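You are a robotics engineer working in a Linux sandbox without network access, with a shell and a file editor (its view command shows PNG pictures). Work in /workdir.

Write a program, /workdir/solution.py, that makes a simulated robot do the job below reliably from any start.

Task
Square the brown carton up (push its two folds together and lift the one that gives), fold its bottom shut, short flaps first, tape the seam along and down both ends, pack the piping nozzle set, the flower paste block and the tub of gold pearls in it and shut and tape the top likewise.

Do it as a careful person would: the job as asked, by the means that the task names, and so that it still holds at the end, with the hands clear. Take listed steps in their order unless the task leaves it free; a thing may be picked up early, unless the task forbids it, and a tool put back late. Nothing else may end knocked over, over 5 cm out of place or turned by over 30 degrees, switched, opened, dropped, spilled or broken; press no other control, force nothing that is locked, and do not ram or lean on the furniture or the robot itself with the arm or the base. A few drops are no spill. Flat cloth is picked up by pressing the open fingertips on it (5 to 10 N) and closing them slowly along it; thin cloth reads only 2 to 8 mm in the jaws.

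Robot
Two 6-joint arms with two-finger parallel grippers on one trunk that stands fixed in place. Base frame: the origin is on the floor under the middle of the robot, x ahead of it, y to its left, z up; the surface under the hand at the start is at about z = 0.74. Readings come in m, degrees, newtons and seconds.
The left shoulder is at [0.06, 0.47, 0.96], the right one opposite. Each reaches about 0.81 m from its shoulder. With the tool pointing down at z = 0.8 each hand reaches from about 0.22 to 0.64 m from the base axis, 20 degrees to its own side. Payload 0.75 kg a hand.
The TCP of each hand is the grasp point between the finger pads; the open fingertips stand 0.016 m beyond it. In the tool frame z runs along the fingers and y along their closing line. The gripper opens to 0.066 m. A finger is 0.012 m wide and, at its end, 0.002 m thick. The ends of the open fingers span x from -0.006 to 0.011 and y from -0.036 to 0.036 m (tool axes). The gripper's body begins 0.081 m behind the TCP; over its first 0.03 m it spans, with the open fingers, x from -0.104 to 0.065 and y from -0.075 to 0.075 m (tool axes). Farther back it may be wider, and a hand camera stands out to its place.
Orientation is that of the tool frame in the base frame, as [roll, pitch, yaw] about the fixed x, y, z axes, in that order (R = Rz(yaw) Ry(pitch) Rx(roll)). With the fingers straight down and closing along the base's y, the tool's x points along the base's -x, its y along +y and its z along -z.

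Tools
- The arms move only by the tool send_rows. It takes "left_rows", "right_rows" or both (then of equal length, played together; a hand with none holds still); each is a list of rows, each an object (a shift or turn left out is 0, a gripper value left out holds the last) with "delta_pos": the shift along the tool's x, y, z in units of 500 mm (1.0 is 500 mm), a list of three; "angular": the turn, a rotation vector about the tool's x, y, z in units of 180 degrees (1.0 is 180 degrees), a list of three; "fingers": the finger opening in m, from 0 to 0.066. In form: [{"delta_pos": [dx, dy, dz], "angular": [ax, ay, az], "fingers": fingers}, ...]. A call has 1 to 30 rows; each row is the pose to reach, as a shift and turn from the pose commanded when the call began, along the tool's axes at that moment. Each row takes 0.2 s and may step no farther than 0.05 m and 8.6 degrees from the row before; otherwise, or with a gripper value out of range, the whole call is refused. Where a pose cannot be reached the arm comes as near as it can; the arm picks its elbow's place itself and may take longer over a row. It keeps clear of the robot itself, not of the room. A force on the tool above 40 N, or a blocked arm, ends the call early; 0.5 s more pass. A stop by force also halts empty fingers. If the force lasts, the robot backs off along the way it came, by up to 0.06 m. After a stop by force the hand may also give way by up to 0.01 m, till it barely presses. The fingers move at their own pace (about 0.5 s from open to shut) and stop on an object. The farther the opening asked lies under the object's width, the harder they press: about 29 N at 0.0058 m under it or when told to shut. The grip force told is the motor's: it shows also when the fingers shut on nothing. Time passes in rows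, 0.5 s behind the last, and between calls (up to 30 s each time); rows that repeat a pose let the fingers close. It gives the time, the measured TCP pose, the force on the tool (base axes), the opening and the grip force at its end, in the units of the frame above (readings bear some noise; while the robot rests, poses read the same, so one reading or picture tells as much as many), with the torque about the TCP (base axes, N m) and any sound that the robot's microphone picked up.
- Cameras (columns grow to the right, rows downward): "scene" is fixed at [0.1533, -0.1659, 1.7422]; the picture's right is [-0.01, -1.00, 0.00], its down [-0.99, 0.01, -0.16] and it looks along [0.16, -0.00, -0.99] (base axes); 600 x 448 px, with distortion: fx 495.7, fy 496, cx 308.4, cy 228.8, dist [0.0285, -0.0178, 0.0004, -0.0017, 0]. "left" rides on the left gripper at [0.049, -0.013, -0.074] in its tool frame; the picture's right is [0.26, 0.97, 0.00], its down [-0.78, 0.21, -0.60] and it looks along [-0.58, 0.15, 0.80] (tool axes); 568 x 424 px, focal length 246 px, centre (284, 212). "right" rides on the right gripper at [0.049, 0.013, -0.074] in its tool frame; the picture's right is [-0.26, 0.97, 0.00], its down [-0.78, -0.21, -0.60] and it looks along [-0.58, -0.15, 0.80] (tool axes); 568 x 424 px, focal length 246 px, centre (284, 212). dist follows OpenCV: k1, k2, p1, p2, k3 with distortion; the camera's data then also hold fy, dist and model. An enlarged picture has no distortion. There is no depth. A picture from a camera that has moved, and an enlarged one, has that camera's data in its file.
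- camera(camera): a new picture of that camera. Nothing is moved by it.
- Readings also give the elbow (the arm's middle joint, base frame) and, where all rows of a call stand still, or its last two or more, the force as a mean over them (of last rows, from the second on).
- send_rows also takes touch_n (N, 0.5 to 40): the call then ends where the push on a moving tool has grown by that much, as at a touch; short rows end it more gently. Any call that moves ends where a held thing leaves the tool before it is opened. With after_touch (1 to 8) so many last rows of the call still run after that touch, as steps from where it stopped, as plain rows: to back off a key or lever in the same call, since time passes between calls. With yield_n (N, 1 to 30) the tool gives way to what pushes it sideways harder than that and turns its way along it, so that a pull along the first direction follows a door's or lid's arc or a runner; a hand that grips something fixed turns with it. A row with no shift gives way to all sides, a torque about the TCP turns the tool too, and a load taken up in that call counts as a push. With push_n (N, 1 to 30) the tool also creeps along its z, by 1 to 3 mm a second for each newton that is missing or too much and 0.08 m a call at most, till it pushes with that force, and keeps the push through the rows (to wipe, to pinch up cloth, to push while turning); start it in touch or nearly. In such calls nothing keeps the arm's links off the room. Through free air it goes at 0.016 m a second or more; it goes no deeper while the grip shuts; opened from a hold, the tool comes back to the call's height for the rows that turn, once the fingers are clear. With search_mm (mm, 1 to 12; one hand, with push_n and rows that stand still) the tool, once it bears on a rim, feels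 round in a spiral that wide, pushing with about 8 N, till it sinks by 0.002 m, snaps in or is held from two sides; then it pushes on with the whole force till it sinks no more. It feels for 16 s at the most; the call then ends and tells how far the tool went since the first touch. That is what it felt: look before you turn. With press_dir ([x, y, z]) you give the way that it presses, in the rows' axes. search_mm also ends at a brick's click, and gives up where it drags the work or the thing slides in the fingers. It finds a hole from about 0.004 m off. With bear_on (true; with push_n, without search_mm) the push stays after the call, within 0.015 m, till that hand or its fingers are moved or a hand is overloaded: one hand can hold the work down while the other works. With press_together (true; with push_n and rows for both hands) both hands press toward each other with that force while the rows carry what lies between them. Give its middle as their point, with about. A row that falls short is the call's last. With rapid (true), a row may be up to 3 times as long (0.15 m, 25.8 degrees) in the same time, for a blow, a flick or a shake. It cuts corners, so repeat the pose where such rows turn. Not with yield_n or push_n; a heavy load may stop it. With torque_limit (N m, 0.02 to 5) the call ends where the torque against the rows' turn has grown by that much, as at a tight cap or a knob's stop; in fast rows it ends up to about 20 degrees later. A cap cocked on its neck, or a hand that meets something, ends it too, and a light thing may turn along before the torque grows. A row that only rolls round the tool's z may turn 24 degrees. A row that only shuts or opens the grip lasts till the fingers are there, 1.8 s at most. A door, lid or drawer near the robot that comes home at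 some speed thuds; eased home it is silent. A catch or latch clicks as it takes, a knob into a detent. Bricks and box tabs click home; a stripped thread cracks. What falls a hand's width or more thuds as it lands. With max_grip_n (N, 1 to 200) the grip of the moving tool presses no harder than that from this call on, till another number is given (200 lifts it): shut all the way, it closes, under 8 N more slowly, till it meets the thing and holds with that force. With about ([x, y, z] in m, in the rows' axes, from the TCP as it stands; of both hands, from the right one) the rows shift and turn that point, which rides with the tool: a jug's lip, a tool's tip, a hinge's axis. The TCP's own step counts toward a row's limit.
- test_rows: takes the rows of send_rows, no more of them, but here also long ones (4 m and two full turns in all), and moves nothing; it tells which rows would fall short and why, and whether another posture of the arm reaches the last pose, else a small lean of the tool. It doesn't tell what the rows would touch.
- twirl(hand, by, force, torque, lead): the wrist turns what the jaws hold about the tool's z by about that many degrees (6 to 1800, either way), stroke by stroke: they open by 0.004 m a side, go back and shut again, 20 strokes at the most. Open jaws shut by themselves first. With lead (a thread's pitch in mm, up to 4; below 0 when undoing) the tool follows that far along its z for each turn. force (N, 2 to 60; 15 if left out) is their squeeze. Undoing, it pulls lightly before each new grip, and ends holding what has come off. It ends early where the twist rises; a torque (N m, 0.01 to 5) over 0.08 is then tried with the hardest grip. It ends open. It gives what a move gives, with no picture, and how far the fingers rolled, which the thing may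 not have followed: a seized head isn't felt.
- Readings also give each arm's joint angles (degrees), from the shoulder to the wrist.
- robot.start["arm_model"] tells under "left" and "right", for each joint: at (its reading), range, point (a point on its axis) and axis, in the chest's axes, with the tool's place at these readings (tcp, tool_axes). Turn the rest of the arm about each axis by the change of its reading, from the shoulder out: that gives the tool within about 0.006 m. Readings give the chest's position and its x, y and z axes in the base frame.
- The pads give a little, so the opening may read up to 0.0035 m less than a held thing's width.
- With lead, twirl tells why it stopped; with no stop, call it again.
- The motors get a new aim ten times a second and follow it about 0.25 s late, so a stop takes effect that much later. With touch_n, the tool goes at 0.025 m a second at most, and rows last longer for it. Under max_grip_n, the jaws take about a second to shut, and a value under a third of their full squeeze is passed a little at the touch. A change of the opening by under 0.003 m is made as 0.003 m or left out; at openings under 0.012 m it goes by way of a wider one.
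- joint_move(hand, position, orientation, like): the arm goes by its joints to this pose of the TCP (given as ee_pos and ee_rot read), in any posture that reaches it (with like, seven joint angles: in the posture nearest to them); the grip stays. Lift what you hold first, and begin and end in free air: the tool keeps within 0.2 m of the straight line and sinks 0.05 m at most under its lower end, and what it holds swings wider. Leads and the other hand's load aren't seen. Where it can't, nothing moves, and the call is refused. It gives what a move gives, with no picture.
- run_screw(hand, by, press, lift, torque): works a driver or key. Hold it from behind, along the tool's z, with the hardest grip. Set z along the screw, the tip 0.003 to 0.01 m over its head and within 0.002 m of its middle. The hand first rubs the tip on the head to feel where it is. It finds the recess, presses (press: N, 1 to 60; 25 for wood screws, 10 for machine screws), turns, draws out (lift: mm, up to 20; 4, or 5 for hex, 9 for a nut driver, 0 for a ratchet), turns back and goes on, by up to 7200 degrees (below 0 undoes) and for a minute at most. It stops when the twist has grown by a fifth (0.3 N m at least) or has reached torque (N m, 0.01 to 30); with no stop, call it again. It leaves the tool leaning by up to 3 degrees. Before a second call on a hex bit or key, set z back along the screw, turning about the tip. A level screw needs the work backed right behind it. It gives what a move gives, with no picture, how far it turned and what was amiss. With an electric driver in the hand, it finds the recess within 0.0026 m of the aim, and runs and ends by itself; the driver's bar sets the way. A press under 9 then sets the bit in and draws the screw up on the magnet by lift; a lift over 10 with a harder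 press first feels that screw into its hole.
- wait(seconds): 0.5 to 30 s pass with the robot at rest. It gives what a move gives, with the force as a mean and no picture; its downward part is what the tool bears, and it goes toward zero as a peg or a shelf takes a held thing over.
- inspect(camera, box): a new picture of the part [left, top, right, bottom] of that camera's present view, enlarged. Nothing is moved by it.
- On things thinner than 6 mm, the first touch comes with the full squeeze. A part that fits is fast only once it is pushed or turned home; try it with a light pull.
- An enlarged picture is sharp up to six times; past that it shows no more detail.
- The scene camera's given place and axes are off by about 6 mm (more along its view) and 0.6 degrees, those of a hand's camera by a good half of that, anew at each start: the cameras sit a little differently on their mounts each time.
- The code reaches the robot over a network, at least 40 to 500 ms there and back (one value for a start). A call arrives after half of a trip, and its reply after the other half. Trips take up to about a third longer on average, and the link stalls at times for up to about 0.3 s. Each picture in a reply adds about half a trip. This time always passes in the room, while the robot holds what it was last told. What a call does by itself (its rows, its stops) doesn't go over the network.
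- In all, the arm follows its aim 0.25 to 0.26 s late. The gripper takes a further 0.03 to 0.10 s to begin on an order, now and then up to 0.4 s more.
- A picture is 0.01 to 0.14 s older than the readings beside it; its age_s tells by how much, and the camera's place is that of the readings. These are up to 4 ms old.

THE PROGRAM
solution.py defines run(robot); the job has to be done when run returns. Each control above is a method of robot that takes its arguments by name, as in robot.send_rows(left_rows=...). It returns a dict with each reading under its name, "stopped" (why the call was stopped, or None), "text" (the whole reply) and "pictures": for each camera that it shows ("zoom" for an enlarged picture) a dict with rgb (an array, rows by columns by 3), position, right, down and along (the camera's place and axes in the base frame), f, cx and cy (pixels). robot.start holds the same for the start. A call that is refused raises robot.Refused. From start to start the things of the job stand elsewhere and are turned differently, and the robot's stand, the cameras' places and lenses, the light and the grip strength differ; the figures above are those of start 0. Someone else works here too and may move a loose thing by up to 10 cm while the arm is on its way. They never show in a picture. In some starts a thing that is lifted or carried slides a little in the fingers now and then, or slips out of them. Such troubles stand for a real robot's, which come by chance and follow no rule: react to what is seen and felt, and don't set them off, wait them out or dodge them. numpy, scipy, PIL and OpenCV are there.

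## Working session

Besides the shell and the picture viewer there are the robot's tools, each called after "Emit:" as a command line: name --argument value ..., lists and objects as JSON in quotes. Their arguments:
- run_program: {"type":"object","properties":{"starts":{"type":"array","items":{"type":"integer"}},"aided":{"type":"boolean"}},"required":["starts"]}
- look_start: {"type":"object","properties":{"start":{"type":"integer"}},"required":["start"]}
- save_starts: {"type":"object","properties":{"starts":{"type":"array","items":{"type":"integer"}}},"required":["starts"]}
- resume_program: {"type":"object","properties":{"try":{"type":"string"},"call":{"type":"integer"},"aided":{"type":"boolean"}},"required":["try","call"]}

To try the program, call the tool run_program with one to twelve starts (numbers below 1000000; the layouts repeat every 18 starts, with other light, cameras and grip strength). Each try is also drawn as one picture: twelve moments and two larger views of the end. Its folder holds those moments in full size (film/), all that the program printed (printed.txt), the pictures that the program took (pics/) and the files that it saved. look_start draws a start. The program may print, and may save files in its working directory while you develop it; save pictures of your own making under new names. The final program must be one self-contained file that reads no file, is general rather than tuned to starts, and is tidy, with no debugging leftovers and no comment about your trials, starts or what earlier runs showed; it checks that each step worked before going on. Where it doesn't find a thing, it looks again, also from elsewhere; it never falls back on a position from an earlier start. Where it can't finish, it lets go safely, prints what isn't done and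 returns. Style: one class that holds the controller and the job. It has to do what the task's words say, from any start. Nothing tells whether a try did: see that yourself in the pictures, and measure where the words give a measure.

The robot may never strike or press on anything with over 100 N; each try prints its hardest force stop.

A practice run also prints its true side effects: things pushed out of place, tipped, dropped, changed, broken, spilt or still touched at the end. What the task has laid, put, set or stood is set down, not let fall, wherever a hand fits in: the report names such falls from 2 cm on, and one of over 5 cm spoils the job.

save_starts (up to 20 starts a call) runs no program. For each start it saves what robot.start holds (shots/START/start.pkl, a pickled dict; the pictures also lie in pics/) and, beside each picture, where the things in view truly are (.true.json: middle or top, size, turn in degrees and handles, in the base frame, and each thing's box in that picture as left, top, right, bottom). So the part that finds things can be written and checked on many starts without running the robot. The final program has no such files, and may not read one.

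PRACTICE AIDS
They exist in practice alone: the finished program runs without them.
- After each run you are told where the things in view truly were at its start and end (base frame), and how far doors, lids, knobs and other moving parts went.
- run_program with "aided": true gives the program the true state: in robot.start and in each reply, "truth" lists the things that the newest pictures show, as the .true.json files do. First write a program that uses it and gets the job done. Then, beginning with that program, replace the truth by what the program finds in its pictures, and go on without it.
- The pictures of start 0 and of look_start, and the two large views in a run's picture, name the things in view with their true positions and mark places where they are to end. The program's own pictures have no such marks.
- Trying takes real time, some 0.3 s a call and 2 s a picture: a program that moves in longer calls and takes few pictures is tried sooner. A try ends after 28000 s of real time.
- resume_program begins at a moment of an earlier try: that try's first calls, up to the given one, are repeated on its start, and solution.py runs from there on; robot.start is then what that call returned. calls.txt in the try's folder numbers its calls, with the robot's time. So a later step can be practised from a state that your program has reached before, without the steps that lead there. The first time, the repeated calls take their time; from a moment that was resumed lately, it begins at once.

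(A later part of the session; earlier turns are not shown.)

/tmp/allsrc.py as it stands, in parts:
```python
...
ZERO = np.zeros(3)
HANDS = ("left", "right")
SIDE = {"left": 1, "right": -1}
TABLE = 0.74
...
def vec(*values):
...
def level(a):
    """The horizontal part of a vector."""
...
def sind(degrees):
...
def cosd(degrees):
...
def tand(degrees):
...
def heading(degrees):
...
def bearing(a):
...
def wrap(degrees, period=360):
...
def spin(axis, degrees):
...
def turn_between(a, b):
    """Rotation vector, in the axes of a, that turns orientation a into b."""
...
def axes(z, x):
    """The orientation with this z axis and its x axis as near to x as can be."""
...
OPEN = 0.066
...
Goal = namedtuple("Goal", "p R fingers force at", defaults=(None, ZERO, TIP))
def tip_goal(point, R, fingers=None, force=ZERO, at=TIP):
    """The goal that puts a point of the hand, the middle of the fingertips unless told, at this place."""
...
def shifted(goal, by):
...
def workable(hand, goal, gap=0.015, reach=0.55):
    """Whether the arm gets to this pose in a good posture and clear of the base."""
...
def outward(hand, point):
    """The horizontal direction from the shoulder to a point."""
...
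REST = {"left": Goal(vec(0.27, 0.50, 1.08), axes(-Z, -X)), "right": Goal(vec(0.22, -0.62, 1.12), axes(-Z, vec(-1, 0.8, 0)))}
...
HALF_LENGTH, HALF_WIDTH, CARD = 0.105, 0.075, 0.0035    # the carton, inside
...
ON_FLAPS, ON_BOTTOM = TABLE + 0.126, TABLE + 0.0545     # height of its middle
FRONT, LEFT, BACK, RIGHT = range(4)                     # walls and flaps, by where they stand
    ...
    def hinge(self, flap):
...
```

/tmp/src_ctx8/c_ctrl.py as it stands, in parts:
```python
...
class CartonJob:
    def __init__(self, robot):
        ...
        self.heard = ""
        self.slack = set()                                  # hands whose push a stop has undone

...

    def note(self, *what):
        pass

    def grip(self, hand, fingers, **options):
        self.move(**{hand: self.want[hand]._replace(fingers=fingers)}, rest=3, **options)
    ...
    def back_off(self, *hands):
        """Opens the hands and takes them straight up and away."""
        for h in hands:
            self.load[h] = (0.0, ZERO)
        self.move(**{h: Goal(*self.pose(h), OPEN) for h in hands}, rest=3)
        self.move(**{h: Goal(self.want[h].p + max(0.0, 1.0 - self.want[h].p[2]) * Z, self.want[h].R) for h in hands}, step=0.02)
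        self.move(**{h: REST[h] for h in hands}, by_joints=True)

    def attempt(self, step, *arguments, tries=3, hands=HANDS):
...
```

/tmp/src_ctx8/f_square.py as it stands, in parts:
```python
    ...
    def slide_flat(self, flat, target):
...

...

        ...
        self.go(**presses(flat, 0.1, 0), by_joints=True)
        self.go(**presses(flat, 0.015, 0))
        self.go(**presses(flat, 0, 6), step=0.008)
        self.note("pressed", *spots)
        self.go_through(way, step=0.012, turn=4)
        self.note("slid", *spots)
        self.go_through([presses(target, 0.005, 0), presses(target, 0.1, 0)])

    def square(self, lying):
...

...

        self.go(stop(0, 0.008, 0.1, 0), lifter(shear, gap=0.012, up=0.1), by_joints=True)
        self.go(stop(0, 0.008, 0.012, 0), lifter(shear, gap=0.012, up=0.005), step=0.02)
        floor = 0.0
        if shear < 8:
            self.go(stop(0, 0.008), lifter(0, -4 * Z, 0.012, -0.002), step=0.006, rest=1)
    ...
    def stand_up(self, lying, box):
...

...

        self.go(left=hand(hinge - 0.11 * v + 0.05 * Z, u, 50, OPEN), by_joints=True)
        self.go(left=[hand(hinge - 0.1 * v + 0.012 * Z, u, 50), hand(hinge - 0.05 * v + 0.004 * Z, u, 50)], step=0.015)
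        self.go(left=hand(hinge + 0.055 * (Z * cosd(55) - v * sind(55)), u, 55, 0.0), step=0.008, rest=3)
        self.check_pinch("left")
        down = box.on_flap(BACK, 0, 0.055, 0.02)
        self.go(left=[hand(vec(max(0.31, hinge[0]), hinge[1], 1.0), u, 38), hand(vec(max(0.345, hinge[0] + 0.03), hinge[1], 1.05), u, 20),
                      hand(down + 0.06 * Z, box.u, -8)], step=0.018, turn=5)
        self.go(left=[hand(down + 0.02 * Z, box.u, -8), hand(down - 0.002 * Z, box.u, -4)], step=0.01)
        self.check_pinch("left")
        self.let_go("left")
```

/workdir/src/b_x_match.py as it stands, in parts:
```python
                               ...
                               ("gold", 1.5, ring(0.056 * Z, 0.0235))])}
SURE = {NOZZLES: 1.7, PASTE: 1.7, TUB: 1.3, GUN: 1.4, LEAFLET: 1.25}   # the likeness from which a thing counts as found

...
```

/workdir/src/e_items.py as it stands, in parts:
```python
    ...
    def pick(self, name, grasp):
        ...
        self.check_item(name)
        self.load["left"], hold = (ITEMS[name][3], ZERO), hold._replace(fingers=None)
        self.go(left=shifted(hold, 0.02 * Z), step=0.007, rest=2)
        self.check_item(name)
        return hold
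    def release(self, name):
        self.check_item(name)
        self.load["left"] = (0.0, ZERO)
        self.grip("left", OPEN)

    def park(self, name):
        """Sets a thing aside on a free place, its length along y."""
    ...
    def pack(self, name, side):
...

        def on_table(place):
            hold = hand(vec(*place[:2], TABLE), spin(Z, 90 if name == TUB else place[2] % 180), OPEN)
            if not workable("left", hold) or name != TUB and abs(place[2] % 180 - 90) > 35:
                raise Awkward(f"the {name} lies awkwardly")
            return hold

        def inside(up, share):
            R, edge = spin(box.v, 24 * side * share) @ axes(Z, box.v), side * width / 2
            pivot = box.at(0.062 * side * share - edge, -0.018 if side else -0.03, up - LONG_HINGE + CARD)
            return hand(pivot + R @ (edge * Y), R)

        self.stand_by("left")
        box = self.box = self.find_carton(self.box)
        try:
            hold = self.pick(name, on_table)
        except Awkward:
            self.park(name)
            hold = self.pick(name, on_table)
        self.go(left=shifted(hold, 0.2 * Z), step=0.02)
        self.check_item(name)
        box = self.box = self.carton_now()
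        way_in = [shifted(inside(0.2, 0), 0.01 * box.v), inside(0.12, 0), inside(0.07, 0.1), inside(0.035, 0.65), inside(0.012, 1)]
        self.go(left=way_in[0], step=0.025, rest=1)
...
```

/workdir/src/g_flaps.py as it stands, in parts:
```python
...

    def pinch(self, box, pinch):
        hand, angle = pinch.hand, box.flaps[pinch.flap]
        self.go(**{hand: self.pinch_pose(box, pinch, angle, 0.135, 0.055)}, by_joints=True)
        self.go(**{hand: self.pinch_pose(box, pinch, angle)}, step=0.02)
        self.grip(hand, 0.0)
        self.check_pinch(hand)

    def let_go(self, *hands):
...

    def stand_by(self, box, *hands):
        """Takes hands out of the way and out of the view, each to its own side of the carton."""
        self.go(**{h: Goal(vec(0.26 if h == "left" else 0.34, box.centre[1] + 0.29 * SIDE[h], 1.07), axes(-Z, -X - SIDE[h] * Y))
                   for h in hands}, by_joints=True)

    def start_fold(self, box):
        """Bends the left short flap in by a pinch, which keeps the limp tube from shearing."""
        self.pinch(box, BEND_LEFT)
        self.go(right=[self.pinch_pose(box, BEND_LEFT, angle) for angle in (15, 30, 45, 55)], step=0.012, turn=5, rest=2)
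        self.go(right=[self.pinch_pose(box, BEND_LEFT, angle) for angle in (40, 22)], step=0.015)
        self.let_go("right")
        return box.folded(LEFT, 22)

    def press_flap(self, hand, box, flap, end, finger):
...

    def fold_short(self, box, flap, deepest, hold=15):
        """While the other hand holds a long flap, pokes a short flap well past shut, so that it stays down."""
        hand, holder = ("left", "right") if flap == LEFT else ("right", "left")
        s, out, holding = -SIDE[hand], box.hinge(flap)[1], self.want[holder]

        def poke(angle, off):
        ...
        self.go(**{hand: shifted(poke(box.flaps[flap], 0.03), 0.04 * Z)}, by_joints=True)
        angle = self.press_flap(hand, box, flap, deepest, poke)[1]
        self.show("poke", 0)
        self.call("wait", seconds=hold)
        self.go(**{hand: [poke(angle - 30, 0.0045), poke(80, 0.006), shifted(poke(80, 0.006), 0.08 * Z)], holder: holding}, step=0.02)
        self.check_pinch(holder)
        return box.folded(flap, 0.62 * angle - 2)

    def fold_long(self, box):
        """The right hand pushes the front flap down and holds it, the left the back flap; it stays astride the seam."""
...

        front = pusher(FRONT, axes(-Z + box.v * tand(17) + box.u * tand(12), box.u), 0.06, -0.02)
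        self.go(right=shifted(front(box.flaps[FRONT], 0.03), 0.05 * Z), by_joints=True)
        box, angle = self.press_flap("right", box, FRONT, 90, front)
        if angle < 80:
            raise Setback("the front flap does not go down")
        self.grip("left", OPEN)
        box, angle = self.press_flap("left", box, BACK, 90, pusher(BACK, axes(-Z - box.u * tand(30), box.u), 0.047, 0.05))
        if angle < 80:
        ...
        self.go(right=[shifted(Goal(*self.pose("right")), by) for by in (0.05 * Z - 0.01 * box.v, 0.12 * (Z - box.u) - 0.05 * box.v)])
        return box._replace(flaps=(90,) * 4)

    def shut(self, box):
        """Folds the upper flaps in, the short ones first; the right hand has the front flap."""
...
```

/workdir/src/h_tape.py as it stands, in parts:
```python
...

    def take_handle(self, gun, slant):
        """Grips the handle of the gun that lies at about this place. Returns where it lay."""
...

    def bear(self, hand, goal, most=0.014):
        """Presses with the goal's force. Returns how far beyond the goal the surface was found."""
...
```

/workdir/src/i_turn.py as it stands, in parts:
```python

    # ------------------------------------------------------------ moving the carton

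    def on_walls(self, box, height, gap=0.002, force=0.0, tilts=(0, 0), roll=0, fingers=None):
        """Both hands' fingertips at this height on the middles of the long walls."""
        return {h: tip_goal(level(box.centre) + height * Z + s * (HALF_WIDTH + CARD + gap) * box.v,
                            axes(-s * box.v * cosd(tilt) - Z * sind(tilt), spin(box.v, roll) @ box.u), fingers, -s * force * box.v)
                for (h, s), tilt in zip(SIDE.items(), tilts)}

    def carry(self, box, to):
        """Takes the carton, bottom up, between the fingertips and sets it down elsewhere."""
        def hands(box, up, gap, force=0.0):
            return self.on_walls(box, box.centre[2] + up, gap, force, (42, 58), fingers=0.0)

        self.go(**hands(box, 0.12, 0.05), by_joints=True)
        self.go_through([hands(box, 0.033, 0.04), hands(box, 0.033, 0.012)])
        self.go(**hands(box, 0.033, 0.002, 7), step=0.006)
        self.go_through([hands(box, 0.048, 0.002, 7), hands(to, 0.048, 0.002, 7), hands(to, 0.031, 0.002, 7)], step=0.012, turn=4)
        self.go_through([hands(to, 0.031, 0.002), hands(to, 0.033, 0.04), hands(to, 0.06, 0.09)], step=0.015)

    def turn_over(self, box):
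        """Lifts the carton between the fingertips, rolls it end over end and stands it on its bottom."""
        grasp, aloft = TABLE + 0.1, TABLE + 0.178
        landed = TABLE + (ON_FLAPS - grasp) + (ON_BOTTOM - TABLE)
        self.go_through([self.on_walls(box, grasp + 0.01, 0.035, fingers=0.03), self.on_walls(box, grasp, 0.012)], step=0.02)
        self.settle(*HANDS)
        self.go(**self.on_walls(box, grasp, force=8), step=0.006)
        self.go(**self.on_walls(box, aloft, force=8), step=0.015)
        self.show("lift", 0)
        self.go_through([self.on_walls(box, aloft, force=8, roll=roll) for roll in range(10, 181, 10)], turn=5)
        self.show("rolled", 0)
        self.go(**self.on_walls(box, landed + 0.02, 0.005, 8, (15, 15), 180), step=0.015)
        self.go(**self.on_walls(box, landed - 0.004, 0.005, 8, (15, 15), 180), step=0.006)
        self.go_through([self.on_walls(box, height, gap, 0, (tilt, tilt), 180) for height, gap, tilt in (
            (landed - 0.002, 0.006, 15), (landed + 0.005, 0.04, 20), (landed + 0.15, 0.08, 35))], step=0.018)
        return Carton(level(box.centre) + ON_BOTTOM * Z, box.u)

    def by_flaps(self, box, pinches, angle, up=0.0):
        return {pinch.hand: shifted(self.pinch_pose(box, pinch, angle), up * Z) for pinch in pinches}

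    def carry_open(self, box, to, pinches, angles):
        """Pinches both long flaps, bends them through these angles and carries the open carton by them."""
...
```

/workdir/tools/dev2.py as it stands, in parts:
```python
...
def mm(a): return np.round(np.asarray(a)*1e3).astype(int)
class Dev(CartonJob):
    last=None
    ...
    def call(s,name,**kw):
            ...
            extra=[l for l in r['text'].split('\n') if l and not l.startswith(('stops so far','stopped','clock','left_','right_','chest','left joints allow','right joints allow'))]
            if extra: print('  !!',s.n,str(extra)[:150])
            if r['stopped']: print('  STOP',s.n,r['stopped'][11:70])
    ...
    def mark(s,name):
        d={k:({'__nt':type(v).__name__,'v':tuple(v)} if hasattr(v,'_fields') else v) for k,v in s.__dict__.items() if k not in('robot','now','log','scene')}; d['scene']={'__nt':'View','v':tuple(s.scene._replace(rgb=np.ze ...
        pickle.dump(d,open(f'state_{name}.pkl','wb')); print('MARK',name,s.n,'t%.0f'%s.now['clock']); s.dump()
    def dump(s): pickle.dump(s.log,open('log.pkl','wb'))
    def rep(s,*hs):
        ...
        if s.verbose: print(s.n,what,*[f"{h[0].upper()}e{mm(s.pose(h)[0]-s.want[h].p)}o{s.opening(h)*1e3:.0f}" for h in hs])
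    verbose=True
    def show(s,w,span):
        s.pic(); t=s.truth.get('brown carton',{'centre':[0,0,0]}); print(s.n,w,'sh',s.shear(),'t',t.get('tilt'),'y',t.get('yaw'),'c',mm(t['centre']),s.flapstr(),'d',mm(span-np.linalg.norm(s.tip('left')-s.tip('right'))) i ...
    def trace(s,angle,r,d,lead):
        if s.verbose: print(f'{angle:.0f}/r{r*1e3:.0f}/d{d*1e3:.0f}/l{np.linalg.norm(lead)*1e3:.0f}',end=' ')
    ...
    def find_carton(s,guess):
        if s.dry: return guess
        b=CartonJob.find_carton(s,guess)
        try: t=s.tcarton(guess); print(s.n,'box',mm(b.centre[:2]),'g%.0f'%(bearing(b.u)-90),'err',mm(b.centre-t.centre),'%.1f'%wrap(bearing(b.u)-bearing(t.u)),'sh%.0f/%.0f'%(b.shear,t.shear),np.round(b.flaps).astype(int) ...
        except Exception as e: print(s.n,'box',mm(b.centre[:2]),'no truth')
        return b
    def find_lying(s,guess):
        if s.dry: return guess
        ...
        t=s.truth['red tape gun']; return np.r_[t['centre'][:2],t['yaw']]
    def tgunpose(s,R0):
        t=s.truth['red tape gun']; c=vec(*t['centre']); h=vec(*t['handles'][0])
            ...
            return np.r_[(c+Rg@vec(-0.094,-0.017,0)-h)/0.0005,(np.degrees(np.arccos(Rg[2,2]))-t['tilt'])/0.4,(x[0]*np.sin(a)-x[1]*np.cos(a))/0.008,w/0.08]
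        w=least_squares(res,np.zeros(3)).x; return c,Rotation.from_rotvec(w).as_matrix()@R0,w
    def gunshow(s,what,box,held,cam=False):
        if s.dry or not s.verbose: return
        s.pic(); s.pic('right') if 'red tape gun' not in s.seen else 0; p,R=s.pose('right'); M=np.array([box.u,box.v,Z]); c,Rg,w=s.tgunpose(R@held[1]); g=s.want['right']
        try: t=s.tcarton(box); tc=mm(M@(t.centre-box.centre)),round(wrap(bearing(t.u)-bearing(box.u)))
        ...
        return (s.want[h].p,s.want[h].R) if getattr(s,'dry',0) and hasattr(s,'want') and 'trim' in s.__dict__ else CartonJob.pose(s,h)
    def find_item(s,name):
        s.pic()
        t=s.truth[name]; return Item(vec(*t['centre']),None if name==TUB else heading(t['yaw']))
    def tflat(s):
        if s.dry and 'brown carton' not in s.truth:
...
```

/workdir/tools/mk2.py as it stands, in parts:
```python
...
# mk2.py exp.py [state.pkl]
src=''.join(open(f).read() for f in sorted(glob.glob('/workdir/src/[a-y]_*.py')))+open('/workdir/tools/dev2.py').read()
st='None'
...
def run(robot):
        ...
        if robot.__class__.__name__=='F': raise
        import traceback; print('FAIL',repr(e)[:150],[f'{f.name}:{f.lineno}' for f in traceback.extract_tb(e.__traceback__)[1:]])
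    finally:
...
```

```bash
cd /workdir && python3 - <<'E'
def sub(p,*pairs):
    p='/workdir/src/'+p; s=open(p).read()
    for a,b in pairs:
        assert a in s,(p,a); s=s.replace(a,b)
    open(p,'w').write(s)
sub('b_x_match.py',("NOZZLES: 1.7, PASTE: 1.7","NOZZLES: 1.5, PASTE: 1.5"))
sub('e_items.py',('''        def on_table(place):
            hold = hand(vec(*place[:2], TABLE), spin(Z, 90 if name == TUB else place[2] % 180), OPEN)
            if not workable("left", hold) or name != TUB and abs(place[2] % 180 - 90) > 35:
                raise Awkward(f"the {name} lies awkwardly")
            return hold
''','''        def on_table(place):
            return hand(vec(*place[:2], TABLE), spin(Z, 90 if name == TUB else place[2] % 180), OPEN)

        def handy(place):
            return workable("left", on_table(place)) and (name == TUB or abs(place[2] % 180 - 90) < 40)

        def checked(place):
            self.expect(handy(place), f"the {name} lies awkwardly")
            return on_table(place)
'''),('''        self.stand_by("left")
        box = self.box = self.find_carton(self.box)
        try:
            hold = self.pick(name, on_table)
        except Awkward:
            self.park(name)
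            hold = self.pick(name, on_table)
        self.go(left=shifted(hold, 0.2 * Z), step=0.02)
        self.check_item(name)
        box = self.box = self.carton_now()
''','''        if not handy(self.places[name]):
            self.park(name)
        box = self.view_carton("left")
        hold = self.pick(name, checked)
        self.go(left=shifted(hold, 0.2 * Z), step=0.02)
        self.confirm_carton()
        self.check_item(name)
'''),('''        self.load["left"], hold = (ITEMS[name][3], ZERO), hold._replace(fingers=None)
''','''        self.load["left"], hold = (ITEMS[name][3], ZERO), hold._replace(fingers=None)
        self.way_down = [{"left": shifted(hold, up * Z)} for up in (0.2, 0.02, 0)]
'''),('''        self.load["left"] = (0.0, ZERO)
        self.grip("left", OPEN)

    def park''','''        self.load["left"], self.way_down = (0.0, ZERO), None
        self.grip("left", OPEN)

    def park'''))
sub('c_ctrl.py',('''        self.slack = set() ''','''        self.way_down = None                                # stations by which what is carried can be set down again
        self.places = {}                                    # where the things lie: x, y, bearing
        self.box = None                                     # the carton, once it stands
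        self.slack = set() '''),
('''        """Opens the hands and takes them straight up and away."""
        for h in hands:
            self.load[h] = (0.0, ZERO)
        self.move(**{h: Goal(*self.pose(h), OPEN) for h in hands}, rest=3)
        self.move(**{h: Goal(self.want[h].p + max(0.0, 1.0 - self.want[h].p[2]) * Z, self.want[h].R) for h in hands}, step=0.02)
        self.move(**{h: REST[h] for h in hands}, by_joints=True)
''','''        """Sets down what is still carried, opens the hands and takes them up and away."""
        stations, self.way_down = self.way_down, None
        if stations and any(self.load[h][0] == 0 or self.opening(h) > 0.015 for h in stations[0]):
            if any(self.pose(h)[0][2] > stations[1][h].p[2] + 0.02 for h in stations[0]):
                self.move(**{h: shifted(self.want[h], max(0.0, goal.p[2] - self.want[h].p[2]) * Z) for h, goal in stations[0].items()})
                self.move(**stations[0], by_joints=True)
            self.move(**stations[1], step=0.02)
            self.move(**stations[2], step=0.008)
        for h in hands:
            self.load[h] = (0.0, ZERO)
        self.move(**{h: Goal(*self.pose(h), OPEN) for h in hands}, rest=3)
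        self.move(**{h: shifted(self.want[h], -0.04 * self.want[h].R[:, 2]) for h in hands}, step=0.02)
        self.move(**{h: shifted(self.want[h], max(0.0, 1.03 - self.want[h].p[2]) * Z) for h in hands}, step=0.025)
        self.move(**{h: REST[h] for h in hands}, by_joints=True)
'''),('''    def note(self, *what):
        pass

''',''))
sub('f_square.py',('''        self.note("pressed", *spots)
''',''),('''        self.note("slid", *spots)
''',''),('''        self.go(**presses(flat, 0.015, 0))
''','''        self.confirm(flat_shape, flat[:3])
        self.go(**presses(flat, 0.015, 0))
'''),('''        self.go(stop(0, 0.008, 0.1, 0), lifter(shear, gap=0.012, up=0.1), by_joints=True)
''','''        self.go(stop(0, 0.008, 0.1, 0), lifter(shear, gap=0.012, up=0.1), by_joints=True)
        self.go(stop(0, 0.008, 0.05, 0), lifter(shear, gap=0.012, up=0.04))
        self.confirm(lambda x: lying_shape(np.r_[x, shear]), lying[:3])
'''),('''        self.go(left=[hand(hinge - 0.1 * v + 0.012 * Z''','''        self.confirm(lambda x: lying_shape(np.r_[x, shear]), lying[:3])
        self.go(left=[hand(hinge - 0.1 * v + 0.012 * Z'''),
('''        self.check_pinch("left")
        self.let_go("left")
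''','''        self.check_pinch("left")
        self.let_go("left")

    def square_up(self):
        """Brings the flat carton within easy reach, opens it, and stands it with its bottom end up."""
        self.rest(*HANDS)
        target = vec(max(0.325, self.depth() - 0.273), max(-0.04, self.places[GUN][1] + 0.37), 90)
        if self.box is not None:
            box, share = fit_carton(self.look("scene", self.box.centre, 0.22), self.box)
            if share > 0.75:
                self.box = box
                return
        self.tube = self.find_tube(self.tube)
        for _ in range(3):
            if self.tube[3] > 8 or (np.abs(self.tube[:3] - target) < (0.025, 0.025, 8)).all():
                break
            self.slide_flat(self.tube[:3], target)
            self.rest(*HANDS)
            self.tube = np.r_[self.find_flat()[0], 2]
        if self.tube[3] < 78:
            self.square(self.tube)
            self.rest(*HANDS)
            self.tube = self.find_tube(self.tube)
            self.expect(self.tube[3] > 72, "the carton does not stay open")
        self.mark("tube")
        self.box = self.spot("bottom")
        self.stand_up(self.tube, self.box)
        self.view_carton("left")
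'''))
sub('g_flaps.py',('''    def pinch(self, box, pinch):
        hand, angle = pinch.hand, box.flaps[pinch.flap]
        self.go(**{hand: self.pinch_pose(box, pinch, angle, 0.135, 0.055)}, by_joints=True)
        self.go(**{hand: self.pinch_pose(box, pinch, angle)}, step=0.02)
        self.grip(hand, 0.0)
        self.check_pinch(hand)
''','''    def pinch(self, *pinches):
        def hands(radius, fingers):
            return {pinch.hand: self.pinch_pose(self.box, pinch, self.box.flaps[pinch.flap], radius, fingers) for pinch in pinches}

        self.go(**hands(0.135, 0.055), by_joints=True)
        self.confirm_carton()
        self.go(**hands(0.056, None), step=0.02)
        self.move(**hands(0.056, 0.0), rest=3)
        for pinch in pinches:
            self.check_pinch(pinch.hand)
'''),('''    def stand_by(self, box, *hands):
        """Takes hands out of the way and out of the view, each to its own side of the carton."""
        self.go(**{h: Goal(vec(0.26 if h == "left" else 0.34, box.centre[1] + 0.29 * SIDE[h], 1.07), axes(-Z, -X - SIDE[h] * Y))
                   for h in hands}, by_joints=True)

    def start_fold(self, box):
        """Bends the left short flap in by a pinch, which keeps the limp tube from shearing."""
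        self.pinch(box, BEND_LEFT)
''','''    def view_carton(self, *hands):
        """Takes these hands out of the view, each to its own side of the carton, and finds the carton anew."""
        self.go(**{h: Goal(vec(0.26 if h == "left" else 0.34, self.box.centre[1] + 0.29 * SIDE[h], 1.07), axes(-Z, -X - SIDE[h] * Y))
                   for h in hands}, by_joints=True)
        self.box = self.find_carton(self.box)
        return self.box

    def start_fold(self):
        """Bends the left short flap in by a pinch, which keeps the limp tube from shearing."""
        box = self.view_carton(*HANDS)
        self.pinch(BEND_LEFT)
'''),('''        return box.folded(LEFT, 22)
''','''        self.box = box.folded(LEFT, 22)
'''),('''    def fold_short(self, box, flap, deepest, hold=15):''','''    def fold_short(self, flap):'''),
('''        s, out, holding = -SIDE[hand], box.hinge(flap)[1], self.want[holder]
''','''        box = self.view_carton(hand)
        s, out, holding = -SIDE[hand], box.hinge(flap)[1], self.want[holder]
'''),('''flap, deepest, poke)[1]
        self.show("poke", 0)
        self.call("wait", seconds=hold)
''','''flap, 152, poke)[1]
        self.box = box.folded(flap, 0.62 * angle - 2)
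        self.call("wait", seconds=15)
'''),('''        self.check_pinch(holder)
        return box.folded(flap, 0.62 * angle - 2)

    def fold_long(self, box):''','''        self.check_pinch(holder)

    def fold_long(self):'''),
('''        front = pusher(FRONT''','''        box = self.view_carton("right")
        front = pusher(FRONT'''),
('''        if angle < 80:
            raise Setback("the front flap does not go down")
''','''        if angle < 80:
            self.box = box._replace(flaps=(max(0.0, 0.6 * angle - 9), 70, 0, 70))
            raise Setback("the front flap does not go down")
'''),('''        return box._replace(flaps=(90,) * 4)
''','''        self.box = box._replace(flaps=(90,) * 4)
'''))
p='/workdir/src/g_flaps.py'; s=open(p).read(); a=s.index('    def shut(self')
open(p,'w').write(s[:a]+'''    def shut(self):
        """Folds the upper flaps in, the short ones first; the left hand stays on them."""
        self.view_carton(*HANDS)
        left_open = self.box.flaps[LEFT] < 75
        if left_open:
            self.pinch(HOLD_FRONT)
            self.fold_short(LEFT)
            self.view_carton("left")
        self.pinch(HOLD_BACK)
        if left_open:
            self.let_go("right")
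        if self.box.flaps[RIGHT] < 75:
            self.fold_short(RIGHT)
        self.fold_long()
        self.view_carton("right")
        self.go(left=self.hold_down(self.box, False)._replace(p=self.pose("left")[0]), step=0.01)
''')
p='/workdir/src/h_tape.py'; s=open(p).read(); a=s.index('    def take_handle'); b=s.index('    def bear')
s=s[:a]+'''    def take_handle(self, slant):
        """Grips the handle of the gun. Returns the hand's goal on it."""
        gun = self.hover("right", GUN, lambda place: shifted(gun_grasp(place, slant), 0.1 * Z)._replace(fingers=OPEN))
        hold = gun_grasp(gun, slant)
        self.go(right=[shifted(hold, 0.045 * Z)._replace(fingers=0.05), hold], step=0.015)
        self.grip("right", 0.0)
        self.check_handle()
        if self.home is None:
            self.home = gun
        return hold

    def check_handle(self):
        self.check_grip("right", 0.017, 0.029, "the tape gun's handle")

    def leave_handle(self, place):
        self.load["right"], self.way_down, self.places[GUN] = (0.0, ZERO), None, place
        self.grip("right", OPEN)
        self.go(right=Goal(self.want["right"].p + 0.1 * Z, self.want["right"].R))

    def drag_gun(self, to):
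        """Slides the gun over the table by its handle."""
        self.take_handle(None)
        gun = self.places[GUN]
        self.go(right=[gun_grasp(gun + k * (to - gun), None) for k in (0.25, 0.5, 0.75, 1)], step=0.012, turn=4, rest=1)
        self.check_handle()
        self.leave_handle(to)

    def ready_gun(self):
        """Sees to it that the gun lies clear of the carton's place and where the hand can lift it."""
        gun = self.places[GUN]
        to = vec(np.clip(gun[0], 0.455, 0.55), np.clip(gun[1], -0.58, -0.42), 0)
        while True:
            to[2] = bearing(outward("right", vec(*to[:2], 0))) + 22
            if leaflet_gap(self.places[LEAFLET], vec(*to[:2], GUN_LEVEL) + GUN_BODY @ spin(Z, to[2]).T) > 0.015:
                break
            to[1] -= 0.01
        if np.linalg.norm((to - gun)[:2]) > 0.015 or not -7 < gun[2] - to[2] < 20:
            self.drag_gun(to)

    def return_gun(self):
        """Leaves the gun where it was first taken."""
        for _ in range(3):
            off = self.hover("right", GUN, lambda place: shifted(gun_grasp(place, None), 0.1 * Z)._replace(fingers=OPEN)) - self.home
            if np.linalg.norm(off[:2]) < 0.015 and abs(off[2]) < 8:
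                return
            self.drag_gun(self.home)
        raise Setback("the tape gun does not get back to its place")

    def take_gun(self):
        """Lifts the gun. Returns its place and axes in the tool's."""
        self.ready_gun()
        hold, gun = self.take_handle(35), self.places[GUN]
        held = hold.R.T @ (vec(*gun[:2], GUN_LEVEL) - hold.p), hold.R.T @ spin(Z, gun[2])
        self.load["right"] = (GUN_WEIGHT, held[0] + held[1] @ GUN_MASS)
        self.way_down = [{"right": shifted(hold, by)} for by in (0.24 * Z - 0.04 * X, 0.03 * Z, -0.004 * Z)]
        self.go(right=shifted(hold, 0.025 * Z), step=0.008, rest=2)
        self.check_handle()
        self.go(**self.way_down[0], step=0.02)
        self.check_handle()
        return held

    def gauge_gun(self, held):
        """How the gun sits in the jaws now."""
        view, (p, R) = self.look("right"), self.pose("right")
        place, turn, likeness = fit_held(view, p + R @ held[0], R @ held[1])
        self.note_gun(held, (R.T @ (place - p), R.T @ turn), likeness)
        return (R.T @ (place - p), R.T @ turn) if likeness > 1.5 else held

    def put_gun(self, held):
        def over(held, up):
            R = spin(Z, gun[2]) @ held[1].T
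            return Goal(vec(*gun[:2], GUN_LEVEL + up) - R @ held[0], R)

        gun = self.places[GUN]
        self.go(right=shifted(over(held, 0.22), -0.04 * X), by_joints=True)
        self.go(right=over(held, 0.07), step=0.02)
        down = over(self.gauge_gun(held), 0)
        self.go(right=[shifted(down, 0.02 * Z), down, down._replace(force=-GUN_WEIGHT * Z, at=self.load["right"][1])], step=0.009, rest=1)
        self.want["right"] = down
        self.leave_handle(gun)

'''+s[b:]+'''
    def tape_seam(self):
        self.put_gun(self.run_tape(self.box, self.take_gun()))

    def seal(self):
        """Shuts the carton's upper end and tapes it."""
        self.attempt(self.shut)
        self.mark("shut")
        self.attempt(self.tape_seam, hands=["right"])
        p, R = self.pose("left")
        self.go(left=[Goal(p + 0.03 * Z, R), Goal(p + 0.08 * Z + 0.03 * self.box.v, R)])
        self.view_carton(*HANDS)
'''
open(p,'w').write(s)
sub('c_ctrl.py',('''        self.box = None  ''','''        self.home = None                                    # where the tape gun belongs
        self.tube = None                                    # the carton while it lies: x, y, bearing, shear
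        self.box = None  '''))
open('/workdir/src/i_turn.py','w').write('''
    # ------------------------------------------------------------ moving the carton

    def on_walls(self, box, height, gap=0.002, force=0.0, tilts=(0, 0), roll=0, fingers=None):
        """Both hands' fingertips at this height on the middles of the long walls."""
        return {h: tip_goal(level(box.centre) + height * Z + s * (HALF_WIDTH + CARD + gap) * box.v,
                            axes(-s * box.v * cosd(tilt) - Z * sind(tilt), spin(box.v, roll) @ box.u), fingers, -s * force * box.v)
                for (h, s), tilt in zip(SIDE.items(), tilts)}

    def check_between(self):
        span = np.linalg.norm(self.tip("left") - self.tip("right"))
        self.note_span(span)
        self.expect(span > 0.135, "the carton is not between the hands")

    def carry(self, to):
        """Takes the carton, bottom up, between the fingertips and sets it down elsewhere."""
        def hands(box, up, gap, force=0.0):
            return self.on_walls(box, box.centre[2] + up, gap, force, (42, 58), fingers=0.0)

        box = self.box
        self.go(**hands(box, 0.12, 0.05), by_joints=True)
        self.confirm_carton()
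        self.go_through([hands(box, 0.033, 0.04), hands(box, 0.033, 0.012)])
        self.go(**hands(box, 0.033, 0.002, 7), step=0.006)
        self.box = to
        self.go_through([hands(box, 0.048, 0.002, 7), hands(to, 0.048, 0.002, 7), hands(to, 0.031, 0.002, 7)], step=0.012, turn=4)
        self.go_through([hands(to, 0.031, 0.002), hands(to, 0.033, 0.04), hands(to, 0.06, 0.09)], step=0.015)

    def turn_over(self):
        """Lifts the carton between the fingertips, rolls it end over end and stands it on its bottom."""
        grasp, aloft, spot = TABLE + 0.1, TABLE + 0.178, self.spot("turning")
        landed = TABLE + (ON_FLAPS - grasp) + (ON_BOTTOM - TABLE)
        box = self.view_carton(*HANDS)
        for _ in range(2):
            if np.linalg.norm(box.centre - spot.centre) < 0.025 and box.u @ spot.u > cosd(12):
                break
            self.carry(spot)
            box = self.box = self.find_carton(spot)
        self.go(**self.on_walls(box, grasp + 0.01, 0.035, fingers=0.03), step=0.02)
        self.confirm_carton()
        self.go(**self.on_walls(box, grasp, 0.012), step=0.02)
        self.settle(*HANDS)
        self.go(**self.on_walls(box, grasp, force=8), step=0.006)
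        self.check_between()
        self.go(**self.on_walls(box, aloft, force=8), step=0.015)
        self.check_between()
        self.go_through([self.on_walls(box, aloft, force=8, roll=roll) for roll in range(10, 181, 10)], turn=5)
        self.check_between()
        self.go(**self.on_walls(box, landed + 0.02, 0.005, 8, (15, 15), 180), step=0.015)
        self.go(**self.on_walls(box, landed - 0.004, 0.005, 8, (15, 15), 180), step=0.006)
        self.go_through([self.on_walls(box, height, gap, 0, (tilt, tilt), 180) for height, gap, tilt in (
            (landed - 0.002, 0.006, 15), (landed + 0.005, 0.04, 20), (landed + 0.15, 0.08, 35))], step=0.018)
        self.box = Carton(level(box.centre) + ON_BOTTOM * Z, box.u)

    def carry_open(self, to, pinches, angles):
        """Pinches both long flaps, bends them through these angles and carries the open carton by them."""
        def hands(box, angle, up=0.0):
            return {pinch.hand: shifted(self.pinch_pose(box, pinch, angle), up * Z) for pinch in pinches}

        box = self.view_carton(*HANDS)
        self.pinch(*pinches)
        self.go_through([hands(box, angle) for angle in angles], step=0.012, turn=5)
        self.box = to.folded(FRONT, angles[-1]).folded(BACK, angles[-1])
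        self.go_through([hands(box, angles[-1], 0.014), hands(to, angles[-1], 0.014), hands(to, angles[-1])], step=0.014, turn=4)
        for h in HANDS:
            self.check_pinch(h)
        self.let_go(*HANDS)
''')
open('/workdir/src/j_job.py','w').write('''
    # ------------------------------------------------------------ the job

    def depth(self):
        """How far ahead the table is free: the x of the leaflet's foot, behind the carton's right end."""
        x, y, turn = self.places[LEAFLET]
        return x + (-0.2 - y) / tand(turn)

    def spot(self, purpose):
        """Where the carton is to stand, so that the hands and the gun have room between the base and the leaflet."""
        room = np.clip((self.depth() - 0.483) / 0.11, 0, 1)
        x, y, turn, height = {"bottom": (0.325 + 0.012 * room, -0.078 + 0.02 * room, 134 + 4 * room, ON_FLAPS),
                              "turning": (0.34, -0.01, 175, ON_FLAPS),
                              "packing": (0.335, 0.05, 140, ON_BOTTOM),
                              "top": (0.32 + 0.03 * room, -0.11 + 0.035 * room, 125 + 9 * room, ON_BOTTOM)}[purpose]
        return Carton(vec(max(x, self.depth() - 0.33), y, height), heading(turn), (90 if purpose == "turning" else 0,) * 4)

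    def prepare(self):
        """Finds everything, and clears the middle of the table."""
        self.wake()
        self.tube = np.r_[self.attempt(self.calibrate), 2]
        for name in (LEAFLET, GUN, *ITEMS):
            self.attempt(self.seek, name, tries=2)
        self.rest(*HANDS)
        x = max(0.335, self.depth() - 0.315)
        self.parking = [vec(x + dx, y) for dx, y in ((0.18, 0.345), (0.09, 0.345), (0.17, 0.25), (0.0, 0.345), (0.08, 0.25), (0.26, 0.3))]
        for name in (PASTE, NOZZLES, TUB):
            self.attempt(self.park, name, tries=4, hands=["left"])
        self.rest("left")
        self.attempt(self.ready_gun, hands=["right"])

    def seal_bottom(self):
        self.attempt(self.start_fold)
        self.seal()

    def fill(self):
        self.attempt(self.carry_open, self.spot("packing"), (BEND_BACK, BEND_FRONT), (-15, -30, -38, -38, -30))
        self.view_carton(*HANDS)
        for name, side in ((NOZZLES, 1), (PASTE, -1), (TUB, 0)):
            self.attempt(self.pack, name, side, tries=4, hands=["left"])

    def seal_top(self):
        self.attempt(self.carry_open, self.spot("top"), (HOLD_BACK, HOLD_FRONT), (-15, 0, 8, 0))
        self.seal()

    def steps(self):
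        return [("clear the table", self.prepare),
                ("square the carton up", lambda: self.attempt(self.square_up, tries=5)),
                ("shut and tape its bottom", self.seal_bottom),
                ("turn it over", lambda: self.attempt(self.turn_over)),
                ("pack the three things", self.fill),
                ("shut and tape its top", self.seal_top),
                ("put the tape gun back", lambda: self.attempt(self.return_gun, hands=["right"]))]
''')
E
python3 - <<'E'
p='/workdir/tools/dev2.py'; s=open(p).read()
a=s.index("    def find_lying"); b=s.index("    def tgunpose")
s=s[:a]+'''    def find_tube(s,guess):
        if s.dry: return np.r_[guess[:3],87 if s.squared else 2]
        x=CartonJob.find_tube(s,guess)
        try: e=np.round((x-np.r_[s.tflat(),s.shear()])*[1e3,1e3,1,1])
        except Exception: e='?'
        print(s.n,'tube',np.round(x*[1e3,1e3,1,1]),'err',e,'s%.2f'%s.share); return x
    squared=False
    def square(s,l): CartonJob.square(s,l); s.squared=True
    def slide_flat(s,f,t): CartonJob.slide_flat(s,f,t); s.slid=t
    def find_flat(s,corrected=True): return (s.slid,None) if s.dry else CartonJob.find_flat(s,corrected)
    def calibrate(s):
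        if s.dry: return s.tflat()
        f=CartonJob.calibrate(s)
        try: print(s.n,'cal',np.round(np.array(s.shares)*10).astype(int),np.round((f-s.tflat())*[1e3,1e3,1]))
        except Exception: pass
        return f
    def tplace(s,n):
        t=s.truth[{GUN:'red tape gun',LEAFLET:'carton leaflet'}.get(n,n)]; c=vec(*t['centre'])
        c=c+{GUN:spin(Z,t['yaw'])@vec(.0365,.0105,0),LEAFLET:-0.0965*heading(t['yaw']+90)}.get(n,ZERO); return np.r_[c[:2],t['yaw']]
    def seek(s,n):
        if s.dry: s.places[n]=s.tplace(n)
        else: CartonJob.seek(s,n)
    def hover(s,h,n,above):
        if not s.dry: return CartonJob.hover(s,h,n,above)
        s.go(**{h:above(s.places[n])},by_joints=True); return s.places[n]
    def confirm(s,*a):
        if not s.dry: CartonJob.confirm(s,*a)
    def gauge_gun(s,held): return held if s.dry else CartonJob.gauge_gun(s,held)
    def note_found(s,w,n,p,q):
        try: e=p-s.tplace(n); e[2]=0 if n==TUB else wrap(e[2],180); e=np.round(e*[1e3,1e3,1]).astype(int)
        except Exception: e='?'
        print(s.n,w,n[:4],e,'%.1f'%q)
    def note_confirm(s,d,a,b): print(s.n,'conf',np.round(d*[1e3,1e3,1]).astype(int),'%.2f %.2f'%(a,b))
    def note_span(s,d): print(s.n,'span',mm(d))
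    def note_gun(s,a,b,q): print(s.n,'held',np.round(np.degrees(turn_between(a[1],b[1]))),mm(a[1].T@(b[0]+b[1]@ROLLER-a[0]-a[1]@ROLLER)),'%.1f'%q)
'''+s[b:]
s=s.replace("return c,Rotation.from_rotvec(w).as_matrix()@R0,w","Rg=Rotation.from_rotvec(w).as_matrix()@R0; return c+Rg@vec(.0365,.0105,0),Rg,w")
a=s.index("    def find_item"); b=s.index("    def tflat"); s=s[:a]+s[b:]
s=s.replace("        if s.dry or not s.verbose: return\n        s.pic(); s.pic('right')","        if s.dry: return\n        if not s.truth or what.split()[0] not in s.gunshots: print(s.n,what,mm(np.array([box.u,box.v,Z])@(s.tip('right')-box.centre)),'o%.1f'%(s.opening('right')*1e3)); return\n        s.pic(); s.pic('right')")
s=s.replace("    verbose=True\n","    verbose=True; gunshots=('wall','top','end','last','down'); stage=0\n")
s=s.replace("        d={k:({'__nt'","        name='%d%s'%(s.stage,name)\n        d={k:({'__nt'")
s=s.replace("    def show(s,w,span):\n        s.pic();","    def show(s,w,span):\n        if s.dry or not s.truth: return\n        s.pic();")
s=s.replace("            if extra: print('  !!',s.n,str(extra)[:150])","            if extra: print('  !!',s.n,' '.join(extra).replace('heard: ','')[:110])")
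s=s.replace("class Dev(CartonJob):","""import builtins
_OUT=[]
def print(*a,end='\\n',**k):
    _OUT.append(' '.join(map(str,a))+end)
    if Dev.last and Dev.last.dry: builtins.print(*a,end=end)
class Dev(CartonJob):""")
s=s.replace("    def dump(s): pickle.dump(s.log,open('log.pkl','wb'))","    def dump(s): pickle.dump(s.log,open('log.pkl','wb')); open('out.txt','w').write(''.join(_OUT))")
s=s.replace("ITEMN=(","""    def job(s,first=None,last=99):
        for k,(what,step) in enumerate(s.steps()):
            if k<(s.stage if first is None else first) or k>last: continue
            s.stage=k; step(); s.stage=k+1; s.mark('')
ITEMN=(""")
open(p,'w').write(s)
p='/workdir/tools/mk2.py'; s=open(p).read()
s=s.replace("""import traceback; print('FAIL',repr(e)[:150],[f'{f.name}:{f.lineno}' for f in traceback.extract_tb(e.__traceback__)[1:]])""","""import traceback; print('FAIL',repr(e)[:150],[f'{f.name}:{f.lineno}' for f in traceback.extract_tb(e.__traceback__)[2:]][-5:]); builtins.print(_OUT[-1])""")
open(p,'w').write(s)
E
cat > x/all.py <<'E'
def run(robot):
    b=Dev(robot,STATE); b.job(); b.rest(*HANDS)
E
python3 tools/mk2.py x/all.py && for s in 8 10 0; do python3 tools/dry2.py start $s 2>&1 | tail -25 | cut -c1-170; done
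```

```text
>>> 15 ['pick:1076'] {'l plate': 6}
>>> 16 ['grip:888'] {'l plate': 6}
>>> 51 ['square:1218'] {'l table': -5}
>>> 52 ['square:1223'] {'l table': -5}
>>> 53 ['square:1225'] {'l table': -5}
>>> 64 ['stand_up:1257'] {'l plate': 9}
>>> 96 ['fold_short:1371'] {'arms': 17}
>>> 117 ['fold_short:1371'] {'arms': 19}
>>> 184 ['carry:1610'] {'l q3': 21}
>>> 185 ['carry:1612'] {'l q3': 29}
>>> 186 ['carry:1613'] {'l q3': 38}
>>> 187 ['carry:1615'] {'l q3': 36}
>>> 266 ['fold_short:1371'] {'arms': 16}
>>> 287 ['fold_short:1371'] {'arms': 17}
dry ok, calls to 361 sim s 864
>>> 51 ['square:1218'] {'l table': -5}
>>> 52 ['square:1223'] {'l table': -5}
>>> 53 ['square:1225'] {'l table': -5}
>>> 64 ['stand_up:1257'] {'l plate': 9}
>>> 96 ['fold_short:1371'] {'arms': 17}
>>> 117 ['fold_short:1371'] {'arms': 19}
>>> 184 ['carry:1610'] {'l q3': 35}
>>> 185 ['carry:1612'] {'l q3': 42}
>>> 266 ['fold_short:1371'] {'arms': 16}
>>> 287 ['fold_short:1371'] {'arms': 18}
dry ok, calls to 361 sim s 863
>>> 51 ['square:1218'] {'l table': -5}
>>> 52 ['square:1223'] {'l table': -5}
>>> 53 ['square:1225'] {'l table': -5}
>>> 64 ['stand_up:1257'] {'l plate': 9}
>>> 96 ['fold_short:1371'] {'arms': 17}
>>> 117 ['fold_short:1371'] {'arms': 19}
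>>> 185 ['carry:1610'] {'l q3': 24}
>>> 186 ['carry:1612'] {'l q3': 35}
>>> 188 ['carry:1615'] {'l q3': 44}
>>> 267 ['fold_short:1371'] {'arms': 16}
>>> 288 ['fold_short:1371'] {'arms': 18}
dry ok, calls to 363 sim s 877
```

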